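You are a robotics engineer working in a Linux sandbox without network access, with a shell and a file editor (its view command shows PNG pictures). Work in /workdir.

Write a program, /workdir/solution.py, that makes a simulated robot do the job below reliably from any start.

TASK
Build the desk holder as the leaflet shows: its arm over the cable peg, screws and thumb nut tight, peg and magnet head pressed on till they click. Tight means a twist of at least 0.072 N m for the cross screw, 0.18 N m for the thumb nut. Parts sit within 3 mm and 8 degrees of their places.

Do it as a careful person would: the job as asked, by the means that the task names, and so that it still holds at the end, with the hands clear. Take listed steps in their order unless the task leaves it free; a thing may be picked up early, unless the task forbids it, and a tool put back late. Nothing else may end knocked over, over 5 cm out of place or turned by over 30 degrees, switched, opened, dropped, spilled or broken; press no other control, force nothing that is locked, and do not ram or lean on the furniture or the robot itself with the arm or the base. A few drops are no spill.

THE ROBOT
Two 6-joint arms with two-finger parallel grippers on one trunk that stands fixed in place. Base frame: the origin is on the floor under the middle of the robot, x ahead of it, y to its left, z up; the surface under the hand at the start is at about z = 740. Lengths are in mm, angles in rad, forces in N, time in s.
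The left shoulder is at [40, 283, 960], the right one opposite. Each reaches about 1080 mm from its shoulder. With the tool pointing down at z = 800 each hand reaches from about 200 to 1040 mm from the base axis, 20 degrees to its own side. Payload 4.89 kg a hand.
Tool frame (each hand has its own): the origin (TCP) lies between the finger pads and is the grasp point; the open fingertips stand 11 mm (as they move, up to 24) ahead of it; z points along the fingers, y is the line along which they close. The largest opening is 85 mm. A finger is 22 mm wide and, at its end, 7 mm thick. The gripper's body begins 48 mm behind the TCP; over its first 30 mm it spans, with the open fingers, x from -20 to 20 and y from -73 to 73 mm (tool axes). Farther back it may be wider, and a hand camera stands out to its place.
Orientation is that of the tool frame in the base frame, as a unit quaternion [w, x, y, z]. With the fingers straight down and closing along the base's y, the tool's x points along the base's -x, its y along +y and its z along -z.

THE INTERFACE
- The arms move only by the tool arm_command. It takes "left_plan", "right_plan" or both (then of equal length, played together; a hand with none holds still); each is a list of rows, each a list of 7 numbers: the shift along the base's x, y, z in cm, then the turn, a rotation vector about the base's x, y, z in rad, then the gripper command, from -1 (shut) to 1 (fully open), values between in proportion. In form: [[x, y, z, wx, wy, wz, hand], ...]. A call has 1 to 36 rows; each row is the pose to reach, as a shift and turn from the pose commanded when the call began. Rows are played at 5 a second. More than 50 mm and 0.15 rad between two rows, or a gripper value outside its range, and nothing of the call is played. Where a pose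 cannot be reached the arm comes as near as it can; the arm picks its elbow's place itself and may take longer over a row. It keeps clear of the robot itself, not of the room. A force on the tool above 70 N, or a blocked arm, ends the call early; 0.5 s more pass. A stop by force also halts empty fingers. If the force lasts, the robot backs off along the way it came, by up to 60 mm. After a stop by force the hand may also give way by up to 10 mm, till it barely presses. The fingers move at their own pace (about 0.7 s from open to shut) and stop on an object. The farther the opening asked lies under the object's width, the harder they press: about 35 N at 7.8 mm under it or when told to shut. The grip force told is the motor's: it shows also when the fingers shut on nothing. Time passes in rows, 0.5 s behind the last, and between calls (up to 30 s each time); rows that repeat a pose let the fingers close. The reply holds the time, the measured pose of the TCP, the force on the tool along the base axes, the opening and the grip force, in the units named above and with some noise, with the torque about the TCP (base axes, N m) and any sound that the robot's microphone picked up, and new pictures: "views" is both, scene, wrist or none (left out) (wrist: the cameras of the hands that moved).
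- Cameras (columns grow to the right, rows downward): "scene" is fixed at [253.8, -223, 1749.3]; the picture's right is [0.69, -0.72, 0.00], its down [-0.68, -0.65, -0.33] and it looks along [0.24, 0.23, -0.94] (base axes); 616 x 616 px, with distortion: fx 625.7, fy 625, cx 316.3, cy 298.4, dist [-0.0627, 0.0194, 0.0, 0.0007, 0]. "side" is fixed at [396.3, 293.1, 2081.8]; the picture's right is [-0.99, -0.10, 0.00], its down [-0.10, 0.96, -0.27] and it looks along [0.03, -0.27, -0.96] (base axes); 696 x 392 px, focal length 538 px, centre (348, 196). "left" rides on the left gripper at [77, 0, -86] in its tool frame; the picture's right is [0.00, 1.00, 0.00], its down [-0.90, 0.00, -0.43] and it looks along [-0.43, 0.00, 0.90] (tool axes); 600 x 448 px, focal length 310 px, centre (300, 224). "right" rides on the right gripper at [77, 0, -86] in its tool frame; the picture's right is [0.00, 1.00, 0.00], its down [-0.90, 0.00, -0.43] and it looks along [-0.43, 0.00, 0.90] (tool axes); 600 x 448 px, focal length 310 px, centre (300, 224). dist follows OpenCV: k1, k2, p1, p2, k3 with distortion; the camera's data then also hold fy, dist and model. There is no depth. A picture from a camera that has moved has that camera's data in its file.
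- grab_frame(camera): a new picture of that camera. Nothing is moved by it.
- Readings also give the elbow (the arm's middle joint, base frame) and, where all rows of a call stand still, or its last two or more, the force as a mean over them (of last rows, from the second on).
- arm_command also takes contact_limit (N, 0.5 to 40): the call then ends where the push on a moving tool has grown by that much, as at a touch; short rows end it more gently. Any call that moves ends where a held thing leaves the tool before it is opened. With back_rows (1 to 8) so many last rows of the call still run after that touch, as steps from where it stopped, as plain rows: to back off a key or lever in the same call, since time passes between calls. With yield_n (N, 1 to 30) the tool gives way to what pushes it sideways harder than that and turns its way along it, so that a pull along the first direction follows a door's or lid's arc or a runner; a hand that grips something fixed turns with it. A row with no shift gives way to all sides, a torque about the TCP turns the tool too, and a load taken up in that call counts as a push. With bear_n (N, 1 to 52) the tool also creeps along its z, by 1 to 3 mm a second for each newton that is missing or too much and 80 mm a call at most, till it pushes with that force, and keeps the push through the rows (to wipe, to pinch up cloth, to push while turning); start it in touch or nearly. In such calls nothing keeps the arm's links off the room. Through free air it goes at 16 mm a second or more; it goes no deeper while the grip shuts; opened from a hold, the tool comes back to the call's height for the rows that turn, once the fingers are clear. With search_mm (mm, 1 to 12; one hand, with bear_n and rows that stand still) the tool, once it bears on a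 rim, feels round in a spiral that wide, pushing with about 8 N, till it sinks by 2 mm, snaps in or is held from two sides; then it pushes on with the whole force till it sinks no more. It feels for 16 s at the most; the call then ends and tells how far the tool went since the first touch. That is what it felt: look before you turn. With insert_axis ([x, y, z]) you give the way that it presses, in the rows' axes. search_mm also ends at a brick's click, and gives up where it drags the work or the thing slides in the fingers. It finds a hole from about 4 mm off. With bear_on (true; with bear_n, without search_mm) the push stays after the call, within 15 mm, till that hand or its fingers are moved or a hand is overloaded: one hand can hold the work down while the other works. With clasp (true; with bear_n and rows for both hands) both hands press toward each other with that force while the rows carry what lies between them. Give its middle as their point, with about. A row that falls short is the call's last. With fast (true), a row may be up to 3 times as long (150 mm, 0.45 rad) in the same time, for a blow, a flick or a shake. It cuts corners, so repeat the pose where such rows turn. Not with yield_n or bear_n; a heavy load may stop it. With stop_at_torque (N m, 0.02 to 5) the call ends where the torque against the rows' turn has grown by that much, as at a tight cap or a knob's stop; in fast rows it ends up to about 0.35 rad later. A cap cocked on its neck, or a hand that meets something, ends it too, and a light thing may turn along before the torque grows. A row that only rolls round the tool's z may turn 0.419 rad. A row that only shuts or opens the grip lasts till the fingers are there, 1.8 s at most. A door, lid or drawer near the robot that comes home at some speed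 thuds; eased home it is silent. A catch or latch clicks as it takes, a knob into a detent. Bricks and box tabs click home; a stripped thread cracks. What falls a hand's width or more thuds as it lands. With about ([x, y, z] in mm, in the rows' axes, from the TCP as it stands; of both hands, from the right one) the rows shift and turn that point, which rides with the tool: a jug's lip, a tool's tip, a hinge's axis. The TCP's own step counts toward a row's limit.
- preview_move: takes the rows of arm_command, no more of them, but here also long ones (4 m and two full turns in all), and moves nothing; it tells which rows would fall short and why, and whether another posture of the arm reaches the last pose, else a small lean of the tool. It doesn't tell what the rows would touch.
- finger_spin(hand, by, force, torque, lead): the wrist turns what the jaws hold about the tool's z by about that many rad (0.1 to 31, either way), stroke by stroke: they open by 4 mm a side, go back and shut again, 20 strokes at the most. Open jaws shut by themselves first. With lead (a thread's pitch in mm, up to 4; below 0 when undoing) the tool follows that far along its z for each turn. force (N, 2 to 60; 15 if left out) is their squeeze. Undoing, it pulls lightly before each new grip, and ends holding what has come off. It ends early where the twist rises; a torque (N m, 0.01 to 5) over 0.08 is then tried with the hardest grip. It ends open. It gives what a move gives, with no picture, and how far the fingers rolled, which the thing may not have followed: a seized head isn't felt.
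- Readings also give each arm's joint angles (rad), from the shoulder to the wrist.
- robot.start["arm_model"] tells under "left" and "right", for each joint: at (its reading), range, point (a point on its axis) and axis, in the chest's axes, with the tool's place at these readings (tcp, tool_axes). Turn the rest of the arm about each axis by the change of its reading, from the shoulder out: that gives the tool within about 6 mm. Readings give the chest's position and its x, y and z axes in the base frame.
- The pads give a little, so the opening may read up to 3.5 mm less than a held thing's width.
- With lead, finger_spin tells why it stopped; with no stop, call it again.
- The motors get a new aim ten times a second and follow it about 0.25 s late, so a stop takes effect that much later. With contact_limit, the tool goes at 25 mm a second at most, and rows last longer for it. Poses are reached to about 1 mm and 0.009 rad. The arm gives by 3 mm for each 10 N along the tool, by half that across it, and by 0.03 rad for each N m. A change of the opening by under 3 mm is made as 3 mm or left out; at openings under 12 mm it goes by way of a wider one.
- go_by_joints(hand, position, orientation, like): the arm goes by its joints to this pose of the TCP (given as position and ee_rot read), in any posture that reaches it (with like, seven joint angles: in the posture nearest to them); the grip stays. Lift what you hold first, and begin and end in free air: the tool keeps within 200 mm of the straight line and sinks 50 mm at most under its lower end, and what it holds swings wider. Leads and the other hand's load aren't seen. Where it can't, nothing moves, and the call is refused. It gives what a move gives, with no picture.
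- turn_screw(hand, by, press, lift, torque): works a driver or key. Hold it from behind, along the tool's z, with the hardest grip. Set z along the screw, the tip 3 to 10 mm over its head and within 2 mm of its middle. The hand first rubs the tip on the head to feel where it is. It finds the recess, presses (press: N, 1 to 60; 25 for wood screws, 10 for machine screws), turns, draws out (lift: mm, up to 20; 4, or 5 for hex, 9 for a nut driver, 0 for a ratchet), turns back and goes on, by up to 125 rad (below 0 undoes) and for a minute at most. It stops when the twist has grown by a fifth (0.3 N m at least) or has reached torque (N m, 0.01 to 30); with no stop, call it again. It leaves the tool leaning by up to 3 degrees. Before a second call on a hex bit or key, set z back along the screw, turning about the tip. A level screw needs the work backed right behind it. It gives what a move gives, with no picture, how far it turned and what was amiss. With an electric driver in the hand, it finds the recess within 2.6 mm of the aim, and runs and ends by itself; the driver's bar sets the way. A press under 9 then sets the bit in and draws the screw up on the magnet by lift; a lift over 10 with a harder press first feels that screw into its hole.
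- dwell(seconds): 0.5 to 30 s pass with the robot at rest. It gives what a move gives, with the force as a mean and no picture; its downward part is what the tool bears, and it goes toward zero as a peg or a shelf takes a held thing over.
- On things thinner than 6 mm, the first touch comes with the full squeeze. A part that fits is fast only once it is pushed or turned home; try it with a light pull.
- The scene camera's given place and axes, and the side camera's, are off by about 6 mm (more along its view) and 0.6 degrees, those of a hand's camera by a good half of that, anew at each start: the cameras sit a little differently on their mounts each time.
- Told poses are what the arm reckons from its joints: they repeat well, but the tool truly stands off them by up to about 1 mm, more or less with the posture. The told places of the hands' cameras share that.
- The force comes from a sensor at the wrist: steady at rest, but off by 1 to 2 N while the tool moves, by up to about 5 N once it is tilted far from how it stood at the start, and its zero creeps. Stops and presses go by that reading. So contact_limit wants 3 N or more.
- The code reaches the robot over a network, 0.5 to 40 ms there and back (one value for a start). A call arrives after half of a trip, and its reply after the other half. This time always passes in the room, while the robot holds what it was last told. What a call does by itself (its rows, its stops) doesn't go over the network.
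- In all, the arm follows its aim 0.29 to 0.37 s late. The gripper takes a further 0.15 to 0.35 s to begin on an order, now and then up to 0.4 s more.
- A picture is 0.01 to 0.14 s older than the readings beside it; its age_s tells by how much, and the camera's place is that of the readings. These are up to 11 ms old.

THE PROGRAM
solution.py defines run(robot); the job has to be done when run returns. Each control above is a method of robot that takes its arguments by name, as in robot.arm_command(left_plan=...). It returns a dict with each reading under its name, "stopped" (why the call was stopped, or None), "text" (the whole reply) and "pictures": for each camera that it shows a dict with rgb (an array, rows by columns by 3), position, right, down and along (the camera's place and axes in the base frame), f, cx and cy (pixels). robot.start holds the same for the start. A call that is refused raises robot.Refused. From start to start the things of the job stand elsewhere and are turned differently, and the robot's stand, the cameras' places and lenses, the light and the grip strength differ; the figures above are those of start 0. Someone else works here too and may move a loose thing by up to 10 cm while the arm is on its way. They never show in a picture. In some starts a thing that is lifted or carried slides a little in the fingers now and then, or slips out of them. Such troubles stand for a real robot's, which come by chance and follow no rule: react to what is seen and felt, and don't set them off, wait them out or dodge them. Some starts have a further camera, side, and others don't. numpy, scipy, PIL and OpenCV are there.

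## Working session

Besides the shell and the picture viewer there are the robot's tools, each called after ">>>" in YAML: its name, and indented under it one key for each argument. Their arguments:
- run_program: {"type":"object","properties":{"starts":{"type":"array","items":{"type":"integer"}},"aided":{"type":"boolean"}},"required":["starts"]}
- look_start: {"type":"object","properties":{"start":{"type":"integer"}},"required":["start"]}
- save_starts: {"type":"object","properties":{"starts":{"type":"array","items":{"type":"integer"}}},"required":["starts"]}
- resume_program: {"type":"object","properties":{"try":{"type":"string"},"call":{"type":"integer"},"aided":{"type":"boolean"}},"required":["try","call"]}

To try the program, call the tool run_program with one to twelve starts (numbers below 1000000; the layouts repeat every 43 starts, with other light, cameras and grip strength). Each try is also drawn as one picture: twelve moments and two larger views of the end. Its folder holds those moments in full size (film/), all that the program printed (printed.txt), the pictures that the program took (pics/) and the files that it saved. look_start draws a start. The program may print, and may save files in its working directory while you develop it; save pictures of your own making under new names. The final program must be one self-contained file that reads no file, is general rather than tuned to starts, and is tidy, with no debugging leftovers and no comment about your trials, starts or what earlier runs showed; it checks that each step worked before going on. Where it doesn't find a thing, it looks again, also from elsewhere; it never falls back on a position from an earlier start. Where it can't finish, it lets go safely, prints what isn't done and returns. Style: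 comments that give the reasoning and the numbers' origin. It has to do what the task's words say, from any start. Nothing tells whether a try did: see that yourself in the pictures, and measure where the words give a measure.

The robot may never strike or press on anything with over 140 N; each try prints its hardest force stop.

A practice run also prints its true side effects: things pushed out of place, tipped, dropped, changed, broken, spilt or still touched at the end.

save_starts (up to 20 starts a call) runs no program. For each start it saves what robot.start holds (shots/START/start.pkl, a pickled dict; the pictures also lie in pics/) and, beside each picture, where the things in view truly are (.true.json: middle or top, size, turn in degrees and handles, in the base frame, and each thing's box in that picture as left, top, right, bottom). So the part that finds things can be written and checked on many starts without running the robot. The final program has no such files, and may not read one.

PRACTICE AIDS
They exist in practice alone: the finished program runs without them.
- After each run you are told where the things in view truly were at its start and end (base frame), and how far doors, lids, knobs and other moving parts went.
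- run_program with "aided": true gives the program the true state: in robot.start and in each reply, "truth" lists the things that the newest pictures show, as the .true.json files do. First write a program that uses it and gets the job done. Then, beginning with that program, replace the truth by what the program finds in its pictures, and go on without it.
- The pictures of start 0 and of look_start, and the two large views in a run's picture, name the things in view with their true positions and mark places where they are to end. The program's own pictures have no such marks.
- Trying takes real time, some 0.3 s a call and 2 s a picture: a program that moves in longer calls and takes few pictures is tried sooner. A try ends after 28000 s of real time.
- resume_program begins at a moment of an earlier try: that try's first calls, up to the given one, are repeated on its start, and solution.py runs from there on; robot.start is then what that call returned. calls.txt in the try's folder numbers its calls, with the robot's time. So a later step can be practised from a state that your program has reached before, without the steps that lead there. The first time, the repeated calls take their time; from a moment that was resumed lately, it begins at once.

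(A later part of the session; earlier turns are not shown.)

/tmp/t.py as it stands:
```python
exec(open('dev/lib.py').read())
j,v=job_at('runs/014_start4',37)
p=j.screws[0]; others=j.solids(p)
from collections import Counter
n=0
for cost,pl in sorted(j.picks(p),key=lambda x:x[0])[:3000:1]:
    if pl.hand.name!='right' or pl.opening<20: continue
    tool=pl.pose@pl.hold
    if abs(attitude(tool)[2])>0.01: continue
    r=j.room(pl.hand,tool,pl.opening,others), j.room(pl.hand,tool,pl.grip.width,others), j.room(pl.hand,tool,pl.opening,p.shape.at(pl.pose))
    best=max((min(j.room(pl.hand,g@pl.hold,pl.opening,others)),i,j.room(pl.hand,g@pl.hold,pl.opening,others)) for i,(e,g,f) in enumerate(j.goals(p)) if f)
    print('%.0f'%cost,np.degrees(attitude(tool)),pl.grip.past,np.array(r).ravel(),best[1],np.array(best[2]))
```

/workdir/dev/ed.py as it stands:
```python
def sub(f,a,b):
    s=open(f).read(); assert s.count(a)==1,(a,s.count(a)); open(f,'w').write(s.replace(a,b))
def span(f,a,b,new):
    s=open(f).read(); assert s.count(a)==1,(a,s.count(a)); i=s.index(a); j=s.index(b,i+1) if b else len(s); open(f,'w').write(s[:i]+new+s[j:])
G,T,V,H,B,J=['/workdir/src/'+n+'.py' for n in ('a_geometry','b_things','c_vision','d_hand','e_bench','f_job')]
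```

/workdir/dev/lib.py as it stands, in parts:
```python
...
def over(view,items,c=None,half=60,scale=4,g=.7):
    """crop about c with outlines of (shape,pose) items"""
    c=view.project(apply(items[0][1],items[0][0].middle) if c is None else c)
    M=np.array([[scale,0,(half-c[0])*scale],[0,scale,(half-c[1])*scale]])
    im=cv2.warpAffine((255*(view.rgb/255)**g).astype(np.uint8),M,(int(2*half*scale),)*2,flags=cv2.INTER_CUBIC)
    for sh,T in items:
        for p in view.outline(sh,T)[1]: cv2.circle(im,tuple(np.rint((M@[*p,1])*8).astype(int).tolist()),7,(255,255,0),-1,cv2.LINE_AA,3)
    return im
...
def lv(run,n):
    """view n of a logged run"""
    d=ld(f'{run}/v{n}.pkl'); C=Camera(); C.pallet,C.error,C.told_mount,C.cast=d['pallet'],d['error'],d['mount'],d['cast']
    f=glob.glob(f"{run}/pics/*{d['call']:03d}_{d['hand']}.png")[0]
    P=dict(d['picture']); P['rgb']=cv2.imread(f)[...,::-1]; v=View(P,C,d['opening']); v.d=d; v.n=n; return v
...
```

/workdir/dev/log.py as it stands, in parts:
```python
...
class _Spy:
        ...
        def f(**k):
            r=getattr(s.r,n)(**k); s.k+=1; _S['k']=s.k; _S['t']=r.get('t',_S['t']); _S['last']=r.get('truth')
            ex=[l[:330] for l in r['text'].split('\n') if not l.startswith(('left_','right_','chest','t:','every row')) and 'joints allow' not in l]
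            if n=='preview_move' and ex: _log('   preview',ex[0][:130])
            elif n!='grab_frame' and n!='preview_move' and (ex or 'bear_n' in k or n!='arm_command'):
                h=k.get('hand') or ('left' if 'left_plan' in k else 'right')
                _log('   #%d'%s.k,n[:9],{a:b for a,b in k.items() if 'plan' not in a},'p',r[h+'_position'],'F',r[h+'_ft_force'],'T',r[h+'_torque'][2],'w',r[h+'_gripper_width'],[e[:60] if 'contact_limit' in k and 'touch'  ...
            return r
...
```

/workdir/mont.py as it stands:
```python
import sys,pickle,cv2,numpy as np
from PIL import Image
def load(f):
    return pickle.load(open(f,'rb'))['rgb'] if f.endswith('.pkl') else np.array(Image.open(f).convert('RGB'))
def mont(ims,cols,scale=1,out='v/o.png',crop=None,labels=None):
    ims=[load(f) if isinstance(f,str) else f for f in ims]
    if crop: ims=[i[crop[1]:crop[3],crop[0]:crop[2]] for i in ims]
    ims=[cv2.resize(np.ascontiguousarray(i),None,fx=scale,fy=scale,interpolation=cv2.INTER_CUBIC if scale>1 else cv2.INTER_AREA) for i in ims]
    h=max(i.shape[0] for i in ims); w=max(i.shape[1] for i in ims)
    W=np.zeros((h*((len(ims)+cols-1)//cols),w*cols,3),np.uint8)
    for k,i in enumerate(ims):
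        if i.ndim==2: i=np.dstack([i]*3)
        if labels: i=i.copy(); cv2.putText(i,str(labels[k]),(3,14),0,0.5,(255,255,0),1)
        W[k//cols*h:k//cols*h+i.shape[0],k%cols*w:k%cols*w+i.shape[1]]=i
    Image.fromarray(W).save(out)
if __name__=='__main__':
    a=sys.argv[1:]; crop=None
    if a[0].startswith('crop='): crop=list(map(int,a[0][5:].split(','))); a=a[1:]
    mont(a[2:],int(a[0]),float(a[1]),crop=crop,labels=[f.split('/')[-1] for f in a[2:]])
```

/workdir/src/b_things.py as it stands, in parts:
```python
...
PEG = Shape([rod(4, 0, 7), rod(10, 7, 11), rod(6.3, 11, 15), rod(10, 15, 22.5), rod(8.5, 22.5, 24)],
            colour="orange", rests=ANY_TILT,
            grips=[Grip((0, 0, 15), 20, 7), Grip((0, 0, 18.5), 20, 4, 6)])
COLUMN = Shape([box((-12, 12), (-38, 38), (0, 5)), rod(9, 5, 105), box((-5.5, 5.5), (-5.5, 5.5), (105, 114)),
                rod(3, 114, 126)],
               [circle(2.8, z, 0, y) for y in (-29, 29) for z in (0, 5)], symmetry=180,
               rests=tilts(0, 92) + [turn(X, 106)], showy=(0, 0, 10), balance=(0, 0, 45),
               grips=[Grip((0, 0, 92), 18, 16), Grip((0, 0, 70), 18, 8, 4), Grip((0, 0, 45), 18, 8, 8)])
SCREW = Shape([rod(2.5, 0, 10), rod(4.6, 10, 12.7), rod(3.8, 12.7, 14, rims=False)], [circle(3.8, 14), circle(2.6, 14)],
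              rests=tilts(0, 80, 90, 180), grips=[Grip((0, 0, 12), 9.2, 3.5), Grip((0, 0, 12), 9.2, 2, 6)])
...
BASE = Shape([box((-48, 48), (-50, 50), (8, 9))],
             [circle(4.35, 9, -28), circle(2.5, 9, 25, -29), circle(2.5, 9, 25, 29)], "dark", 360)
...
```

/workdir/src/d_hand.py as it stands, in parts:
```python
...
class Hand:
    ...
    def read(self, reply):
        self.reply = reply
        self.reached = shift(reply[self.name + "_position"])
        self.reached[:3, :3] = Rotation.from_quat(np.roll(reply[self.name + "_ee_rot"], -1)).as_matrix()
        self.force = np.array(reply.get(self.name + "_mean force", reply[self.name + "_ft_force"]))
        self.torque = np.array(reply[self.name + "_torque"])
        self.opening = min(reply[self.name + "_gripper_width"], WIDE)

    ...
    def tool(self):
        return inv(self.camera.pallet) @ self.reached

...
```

```bash
cd /workdir && python3 - <<'E'
exec(open('dev/ed.py').read())
sub('dev/lib.py','''f=glob.glob(f"{run}/pics/*{d['call']:03d}_{d['hand']}.png")[0]''','''f=sorted((f for f in glob.glob(f"{run}/pics/*.png") if '/000_' not in f),key=lambda f:int(f.split('/')[-1].split('_')[0]))[n-1]''')
E
python3 /tmp/t.py
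```

```text
1 [0. 0. 0.] 3.5 [ 6.3 24.  -0.7 24.   6.2 24. ] 19 [ 3.15 -5.81]
3 [ 0. -6.  0.] 3.5 [ 6.3  24.   -0.69 24.    6.2  24.  ] 16 [ 2.71 -3.66]
3 [0. 6. 0.] 3.5 [ 6.3  24.   -0.69 24.    6.2  24.  ] 8 [ 2.71 -4.28]
6 [  0. -12.   0.] 3.5 [ 6.32 24.   -0.64 24.    6.2  24.  ] 16 [ 1.98 -4.49]
6 [ 0. 12.  0.] 3.5 [ 6.32 24.   -0.64 24.    6.2  24.  ] 9 [-0.49 -4.56]
7 [0. 0. 0.] 2 [ 6.31 24.   -0.7  24.    6.2  24.  ] 19 [ 4.65 -5.81]
8 [  0. -18.   0.] 3.5 [ 6.34 24.   -0.57 24.    6.2  24.  ] 18 [ 0.07 -1.82]
8 [ 0. 18.  0.] 3.5 [ 6.34 24.   -0.57 24.    6.2  24.  ] 6 [ 0.07 -3.  ]
9 [ 0. -6.  0.] 2 [ 6.31 24.   -0.69 24.    6.2  24.  ] 16 [ 4.13 -3.75]
9 [0. 6. 0.] 2 [ 6.31 24.   -0.69 24.    6.2  24.  ] 8 [ 4.13 -4.41]
12 [  0. -12.   0.] 2 [ 6.32 24.   -0.65 24.    6.21 24.  ] 16 [ 3.39 -4.5 ]
12 [ 0. 12.  0.] 2 [ 6.32 24.   -0.65 24.    6.21 24.  ] 3 [-0.18 -4.36]
12 [  0. -25.   0.] 3.5 [ 6.38 24.   -0.46 24.    6.2  24.  ] 20 [0.51 9.18]
12 [ 0. 25.  0.] 3.5 [ 6.38 24.   -0.46 24.    6.2  24.  ] 8 [0.51 3.8 ]
14 [  0. -18.   0.] 2 [ 6.32 24.   -0.59 24.    6.21 24.  ] 18 [ 1.54 -0.65]
14 [ 0. 18.  0.] 2 [ 6.32 24.   -0.59 24.    6.21 24.  ] 6 [ 1.54 -1.51]
18 [  0. -35.   0.] 3.5 [ 6.36 24.   -0.59 24.    6.21 24.  ] 20 [-0.48 17.96]
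18 [ 0. 35.  0.] 3.5 [ 6.36 24.   -0.59 24.    6.21 24.  ] 8 [-0.48 16.93]
18 [  0. -25.   0.] 2 [ 6.34 24.   -0.5  24.    6.22 24.  ] 20 [ 1.88 10.16]
18 [ 0. 25.  0.] 2 [ 6.34 24.   -0.5  24.    6.22 24.  ] 8 [1.88 5.26]
24 [  0. -35.   0.] 2 [ 6.37 24.   -0.33 24.    6.24 24.  ] 20 [ 0.82 18.82]
24 [ 0. 35.  0.] 2 [ 6.37 24.   -0.33 24.    6.24 24.  ] 8 [ 0.82 18.42]
25 [  0. -45.   0.] 3.5 [ 6.31 20.05 -0.7  20.05  6.21 24.  ] 21 [-1.12  6.38]
28 [ 0. 45.  0.] 3.5 [ 6.31 24.   -0.7  24.    6.21 24.  ] 9 [-1.12 14.17]
31 [  0. -45.   0.] 2 [ 6.39 21.29 -0.55 21.29  6.26 24.  ] 21 [-0.06  7.84]
33 [  0. -55.   0.] 3.5 [ 6.31 -3.36 -0.64 -3.36  6.21 24.  ] 23 [-2.34 -8.46]
34 [ 0. 45.  0.] 2 [ 6.39 24.   -0.55 24.    6.26 24.  ] 9 [-0.06 15.48]
39 [  0. -55.   0.] 2 [ 6.32 -1.93 -0.68 -1.93  6.28 24.  ] 23 [-2.74 -7.6 ]
41 [  0. -65.   0.] 3.5 [  6.3  -24.56  -0.7  -24.56   6.21  24.  ] 22 [ -2.42 -20.86]
43 [ 0. 55.  0.] 3.5 [ 6.31 17.94 -0.64 21.02  6.21 24.  ] 18 [-1.2 -1.5]
47 [  0. -65.   0.] 2 [  6.3  -23.61  -0.69 -23.61   6.3   24.  ] 22 [ -2.03 -20.23]
49 [ 0. 55.  0.] 2 [ 6.32 18.75 -0.68 21.73  6.28 24.  ] 4 [-0.66 14.71]
inf [ 0. 65.  0.] 3.5 [  6.3  -13.14  -0.7  -13.14   6.21  24.  ] 4 [-1.68  7.02]
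```

```bash
cd /workdir && cat > /tmp/t.py <<'E'
exec(open('dev/lib.py').read())
r='runs/014_start4'
for n in (19,33):
    v=lv(r,n); print([t for t in v.d['truth'] if t['name'] in('cable peg','flanged column')] if isinstance(v.d['truth'],list) else v.d['truth'])
ims=[]
for n,sh in ((19,PEG),(33,COLUMN)):
    v=lv(r,n); ims.append(over(v,[(sh,v.tool@v.d['held']),(BASE,v.d['base'])],half=110,scale=2.5))
for n in (36,37):
    v=lv(r,n); ims.append(over(v,[(SCREW,v.d['poses'][2])],half=34,scale=8))
mont(ims,2)
E
python3 /tmp/t.py; cat mont.py
```

```text
[{'name': 'flanged column', 'centre': [668.0, 64.0, 815.0], 'size': [76.0, 24.0, 126.0], 'yaw': 93.0, 'tilt': 0, 'foot_top_z': [752.0, 878.0]}, {'name': 'cable peg', 'centre': [547.0, -30.0, 787.0], 'size': [20.0, 20.0, 24.0], 'yaw': -133.0, 'tilt': 0, 'foot_top_z': [775.0, 799.0]}]
[{'name': 'flanged column', 'centre': [599.0, -30.0, 841.0], 'size': [76.0, 24.0, 126.0], 'yaw': 90.0, 'tilt': 0, 'foot_top_z': [777.0, 904.0]}, {'name': 'cable peg', 'centre': [547.0, -29.0, 767.0], 'size': [20.0, 20.0, 24.0], 'yaw': -132.0, 'tilt': 3, 'foot_top_z': [754.0, 779.0]}]
import sys,pickle,cv2,numpy as np
from PIL import Image
def load(f):
    return pickle.load(open(f,'rb'))['rgb'] if f.endswith('.pkl') else np.array(Image.open(f).convert('RGB'))
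def mont(ims,cols,scale=1,out='v/o.png',crop=None,labels=None):
    ims=[load(f) if isinstance(f,str) else f for f in ims]
    if crop: ims=[i[crop[1]:crop[3],crop[0]:crop[2]] for i in ims]
    ims=[cv2.resize(np.ascontiguousarray(i),None,fx=scale,fy=scale,interpolation=cv2.INTER_CUBIC if scale>1 else cv2.INTER_AREA) for i in ims]
    h=max(i.shape[0] for i in ims); w=max(i.shape[1] for i in ims)
    W=np.zeros((h*((len(ims)+cols-1)//cols),w*cols,3),np.uint8)
    for k,i in enumerate(ims):
        if i.ndim==2: i=np.dstack([i]*3)
        if labels: i=i.copy(); cv2.putText(i,str(labels[k]),(3,14),0,0.5,(255,255,0),1)
        W[k//cols*h:k//cols*h+i.shape[0],k%cols*w:k%cols*w+i.shape[1]]=i
    Image.fromarray(W).save(out)
if __name__=='__main__':
    a=sys.argv[1:]; crop=None
    if a[0].startswith('crop='): crop=list(map(int,a[0][5:].split(','))); a=a[1:]
    mont(a[2:],int(a[0]),float(a[1]),crop=crop,labels=[f.split('/')[-1] for f in a[2:]])
```

View /workdir/v/o.png

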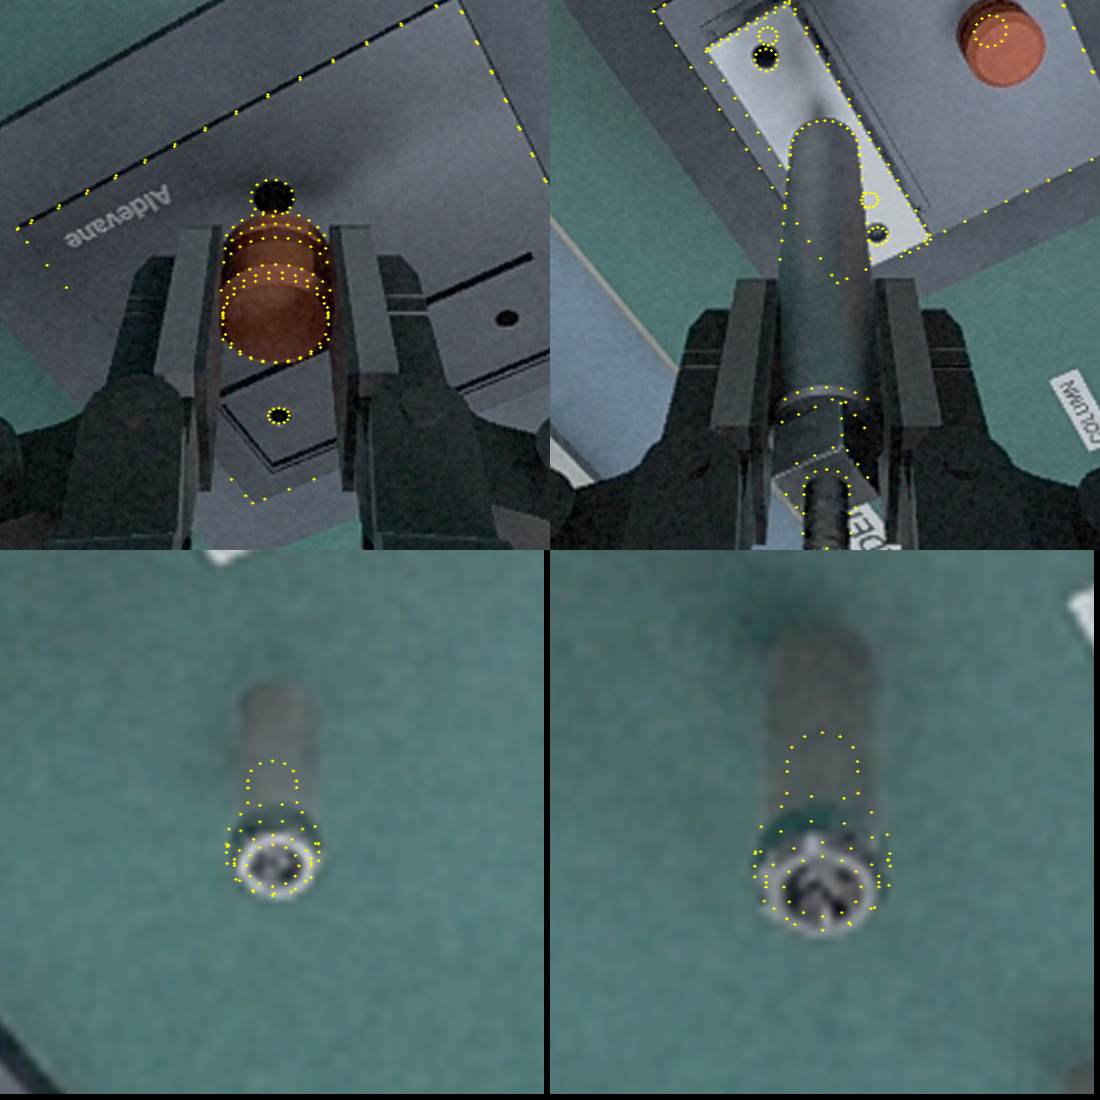

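```bash
cd /workdir && grep -h -i -E "twist|rolled|turned|recess" runs/00[6-9]_start11/printed.txt runs/01[01]_start11/printed.txt runs/0*_start11/log.txt 2>/dev/null | cut -c1-520 | awk '!s[substr($0,1,60)]++' | head -24
```

```text
screw left t 250.1 p [549.4  99.1 945.4] cp [549.8  99.8 951. ] F [-0.5 -0.4 -0.6] T [ 0.09 -0.07 -0.01] w 29.0 34.6 ['turned: 15.83']
screw left t 271.1 p [550.4  98.7 940.1] cp [549.8  99.8 951. ] F [ 0.4 -0.6  1.1] T [ 0.08 -0.12  0.01] w 29.0 34.9 ['turned: 5.184', 'stopped: the twist has grown']
screw t 332.4 p [549.5  40.5 944.1] F [-0.7  0.2 -0.3] T [ 0.  -0.1  0. ] w 29.0 ['turned: 1.972']
spin t 480.8 p [550.6  70.3 910.6] F [-0.1  0.2 -0.2] T [-0.02 -0.03 -0.02] w 39.3 ['fingers rolled: 17.802', 'strokes: 7']
spin t 546.9 p [549.9  70.  909. ] F [-0.3 -0.4 -0.1] T [ 0.05 -0.05 -0.02] w 39.3 ['fingers rolled: 15.708', 'strokes: 6']
spin t 585.0 p [550.7  70.5 909.2] F [-0.4 -0.3 -0.4] T [ 0.05 -0.08 -0.02] w 39.3 ['fingers rolled: 4.59', 'strokes: 4', 'stopped: the twist at the wrist rose to the torque asked for']
```

```bash
cd /workdir && for r in 008 009 010 011; do echo == $r; cat runs/${r}_start11/printed.txt runs/${r}_start11/log.txt 2>/dev/null | grep -i -E "screw|spin|stroke|draw" | cut -c1-230 | head -12; done; sed -n '/def run/,$p' runs/011_start11/solution.py | grep -n -i -B6 -A6 "finger_spin" | cut -c1-200
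```

```text
== 008
    cross screw [550.0, 99.0, 764.0] -131.0 0 [757.0, 771.0]
    cross screw [550.0, 41.0, 767.0] -1.0 0 [760.0, 774.0]
    cross screw [550.0, 99.0, 764.0] -138.0 0 [757.0, 771.0]
    cross screw [550.0, 41.0, 767.0] -1.0 0 [760.0, 774.0]
    cross screw [550.0, 99.0, 764.0] -144.0 0 [757.0, 771.0]
    cross screw [550.0, 41.0, 767.0] -1.0 0 [760.0, 774.0]
    cross screw [550.0, 99.0, 763.0] -152.0 0 [756.0, 770.0]
    cross screw [550.0, 41.0, 767.0] -1.0 0 [760.0, 774.0]
    cross screw [550.0, 99.0, 763.0] -158.0 0 [756.0, 770.0]
    cross screw [550.0, 41.0, 767.0] -1.0 0 [760.0, 774.0]
    cross screw [550.0, 99.0, 763.0] -165.0 0 [756.0, 770.0]
    cross screw [550.0, 41.0, 767.0] -1.0 0 [760.0, 774.0]
== 009
    cross screw [550.0, 99.0, 763.0] 125.0 0 [756.0, 770.0]
    cross screw [550.0, 41.0, 767.0] -1.0 0 [760.0, 774.0]
    cross screw [550.0, 99.0, 763.0] -44.0 0 [756.0, 770.0]
    cross screw [550.0, 41.0, 767.0] -1.0 0 [760.0, 774.0]
== 010
    cross screw [550.0, 99.0, 763.0] 125.0 0 [756.0, 770.0]
    cross screw [550.0, 41.0, 767.0] -1.0 0 [760.0, 774.0]
    cross screw [550.0, 99.0, 763.0] -54.0 0 [756.0, 770.0]
    cross screw [550.0, 41.0, 767.0] -1.0 0 [760.0, 774.0]
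screw t 332.4 p [549.5  40.5 944.1] F [-0.7  0.2 -0.3] T [ 0.  -0.1  0. ] w 29.0 ['turned: 1.972']
    cross screw [550.0, 99.0, 763.0] -54.0 0 [756.0, 770.0]
    cross screw [550.0, 41.0, 767.0] -36.0 0 [760.0, 774.0]
    cross screw [550.0, 99.0, 763.0] -54.0 0 [756.0, 770.0]
    cross screw [550.0, 41.0, 766.0] 55.0 0 [759.0, 773.0]
    cross screw [550.0, 99.0, 763.0] -54.0 0 [756.0, 770.0]
    cross screw [550.0, 41.0, 765.0] 145.0 0 [758.0, 772.0]
    cross screw [550.0, 99.0, 763.0] -54.0 0 [756.0, 770.0]
== 011
    cross screw [550.0, 99.0, 763.0] 125.0 0 [756.0, 770.0]
    cross screw [550.0, 41.0, 767.0] -1.0 0 [760.0, 774.0]
    cross screw [550.0, 99.0, 763.0] -57.0 0 [756.0, 770.0]
    cross screw [550.0, 41.0, 767.0] -1.0 0 [760.0, 774.0]
    cross screwdriver [502.0, 329.0, 854.0] 95.0 87 [751.0, 957.0]
spin t 480.8 p [550.6  70.3 910.6] F [-0.1  0.2 -0.2] T [-0.02 -0.03 -0.02] w 39.3 ['fingers rolled: 17.802', 'strokes: 7']
spin t 546.9 p [549.9  70.  909. ] F [-0.3 -0.4 -0.1] T [ 0.05 -0.05 -0.02] w 39.3 ['fingers rolled: 15.708', 'strokes: 6']
spin t 585.0 p [550.7  70.5 909.2] F [-0.4 -0.3 -0.4] T [ 0.05 -0.08 -0.02] w 39.3 ['fingers rolled: 4.59', 'strokes: 4', 'stopped: the twist at the wrist rose to the torque asked for']
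21-    A.move(g=34,hold=2); A.move(A.cp+Z*35); A.snap('washer_done'); A.move(A.cp+Z*100)
22-    pick(A,'nut',[620,95,752],27,R,28)
23-    p=O+[65,0,135+27]
24-    A.move([p[0],p[1],1080],R); A.exact(p+Z*4); A.snap('nut_over'); A.move(p-Z*6,step=.7,contact_limit=4); A.say('nut'); tr(robot,'right','nut')
25-    A.still(4,bear_n=4); A.say('bear'); tr(robot,'right','nut')
26-    for k in range(4):
27:        r=robot.finger_spin(hand='right',by=20,force=15,torque=0.3,lead=1.0); A.read(r); A.say('spin'); tr(robot,'right','nut')
28-        if r['stopped']: break
29-    A.cp=A.p.copy(); A.cR=A.R.copy(); A.g=A.width
30-    A.move(A.cp+Z*35); A.snap('nut_done'); A.move(A.cp+Z*100)
31-    pick(A,'head',[376,-222,752],27,R,56)
32-    p=O+[12,0,140+27]
33-    A.move([p[0],p[1],1080],R); A.exact(p+Z*4); A.snap('head_over'); A.move(p-Z*16,step=1,contact_limit=4); A.say('head'); tr(robot,'right','head')
```

```bash
cd /workdir && grep -h -E "holder arm|magnet head|thumb nut|weighted" runs/011_start11/printed.txt runs/011_start11/log.txt 2>/dev/null | tail -14 | cut -c1-200; python3 - <<'E'
import pickle
d=pickle.load(open('/workdir/runs/014_start4/v37.pkl','rb')); print([(t['name'],t['centre'],t['size']) for t in d['truth']])
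E
```

```text
    holder arm [525.0, 70.0, 886.0] -90.0 0 [873.0, 899.0]
    thumb nut [550.0, 70.0, 893.0] -22.0 0 [886.0, 900.0]
    thumb nut [550.0, 70.0, 893.0] -22.0 0 [886.0, 900.0]
    thumb nut [550.0, 70.0, 890.0] 39.0 0 [883.0, 897.0]
    thumb nut [550.0, 70.0, 888.0] -142.0 0 [881.0, 895.0]
    thumb nut [550.0, 70.0, 887.0] -41.0 0 [880.0, 894.0]
    magnet head [498.0, 71.0, 898.0] 28.0 1 [888.0, 908.0]
    magnet head [498.0, 71.0, 896.0] 28.0 1 [886.0, 905.0]
    magnet head [498.0, 71.0, 892.0] 28.0 1 [882.0, 901.0]
[('flanged column', [600.0, -30.0, 824.0], [76.0, 24.0, 126.0]), ('foot cover', [377.0, -78.0, 759.0], [87.0, 35.0, 14.0]), ('holder arm', [610.0, -160.0, 773.0], [24.0, 75.0, 26.0]), ('nylon washer', [495.0, -160.0, 762.0], [22.0, 22.0, 4.0]), ('cross screw', [515.0, 140.0, 771.0], [9.0, 9.0, 14.0]), ('cross screw', [515.0, 90.0, 771.0], [9.0, 9.0, 14.0]), ('thumb nut', [380.0, 25.0, 759.0], [28.0, 28.0, 14.0]), ('magnet head', [467.0, -330.0, 761.0], [56.0, 56.0, 18.0]), ('cable peg', [547.0, -29.0, 767.0], [20.0, 20.0, 24.0]), ('cross screwdriver', [553.0, 229.0, 854.0], [204.0, 34.0, 31.0]), ('desk holder pallet', [535.0, -30.0, 781.0], [620.0, 320.0, 82.0]), ('weighted base', [575.0, -30.0, 758.0], [100.0, 96.0, 12.0]), ('desk holder leaflet', [852.0, -68.0, 873.0], [420.0, 193.0, 265.0]), ('green-sealed box', [648.0, 435.0, 807.0], [165.0, 25.0, 126.0]), ('red-sealed box', [706.0, 433.0, 807.0], [165.0, 25.0, 126.0]), ('ribbed foam stand', [735.0, 435.0, 757.0], [190.0, 236.0, 34.0])]
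```

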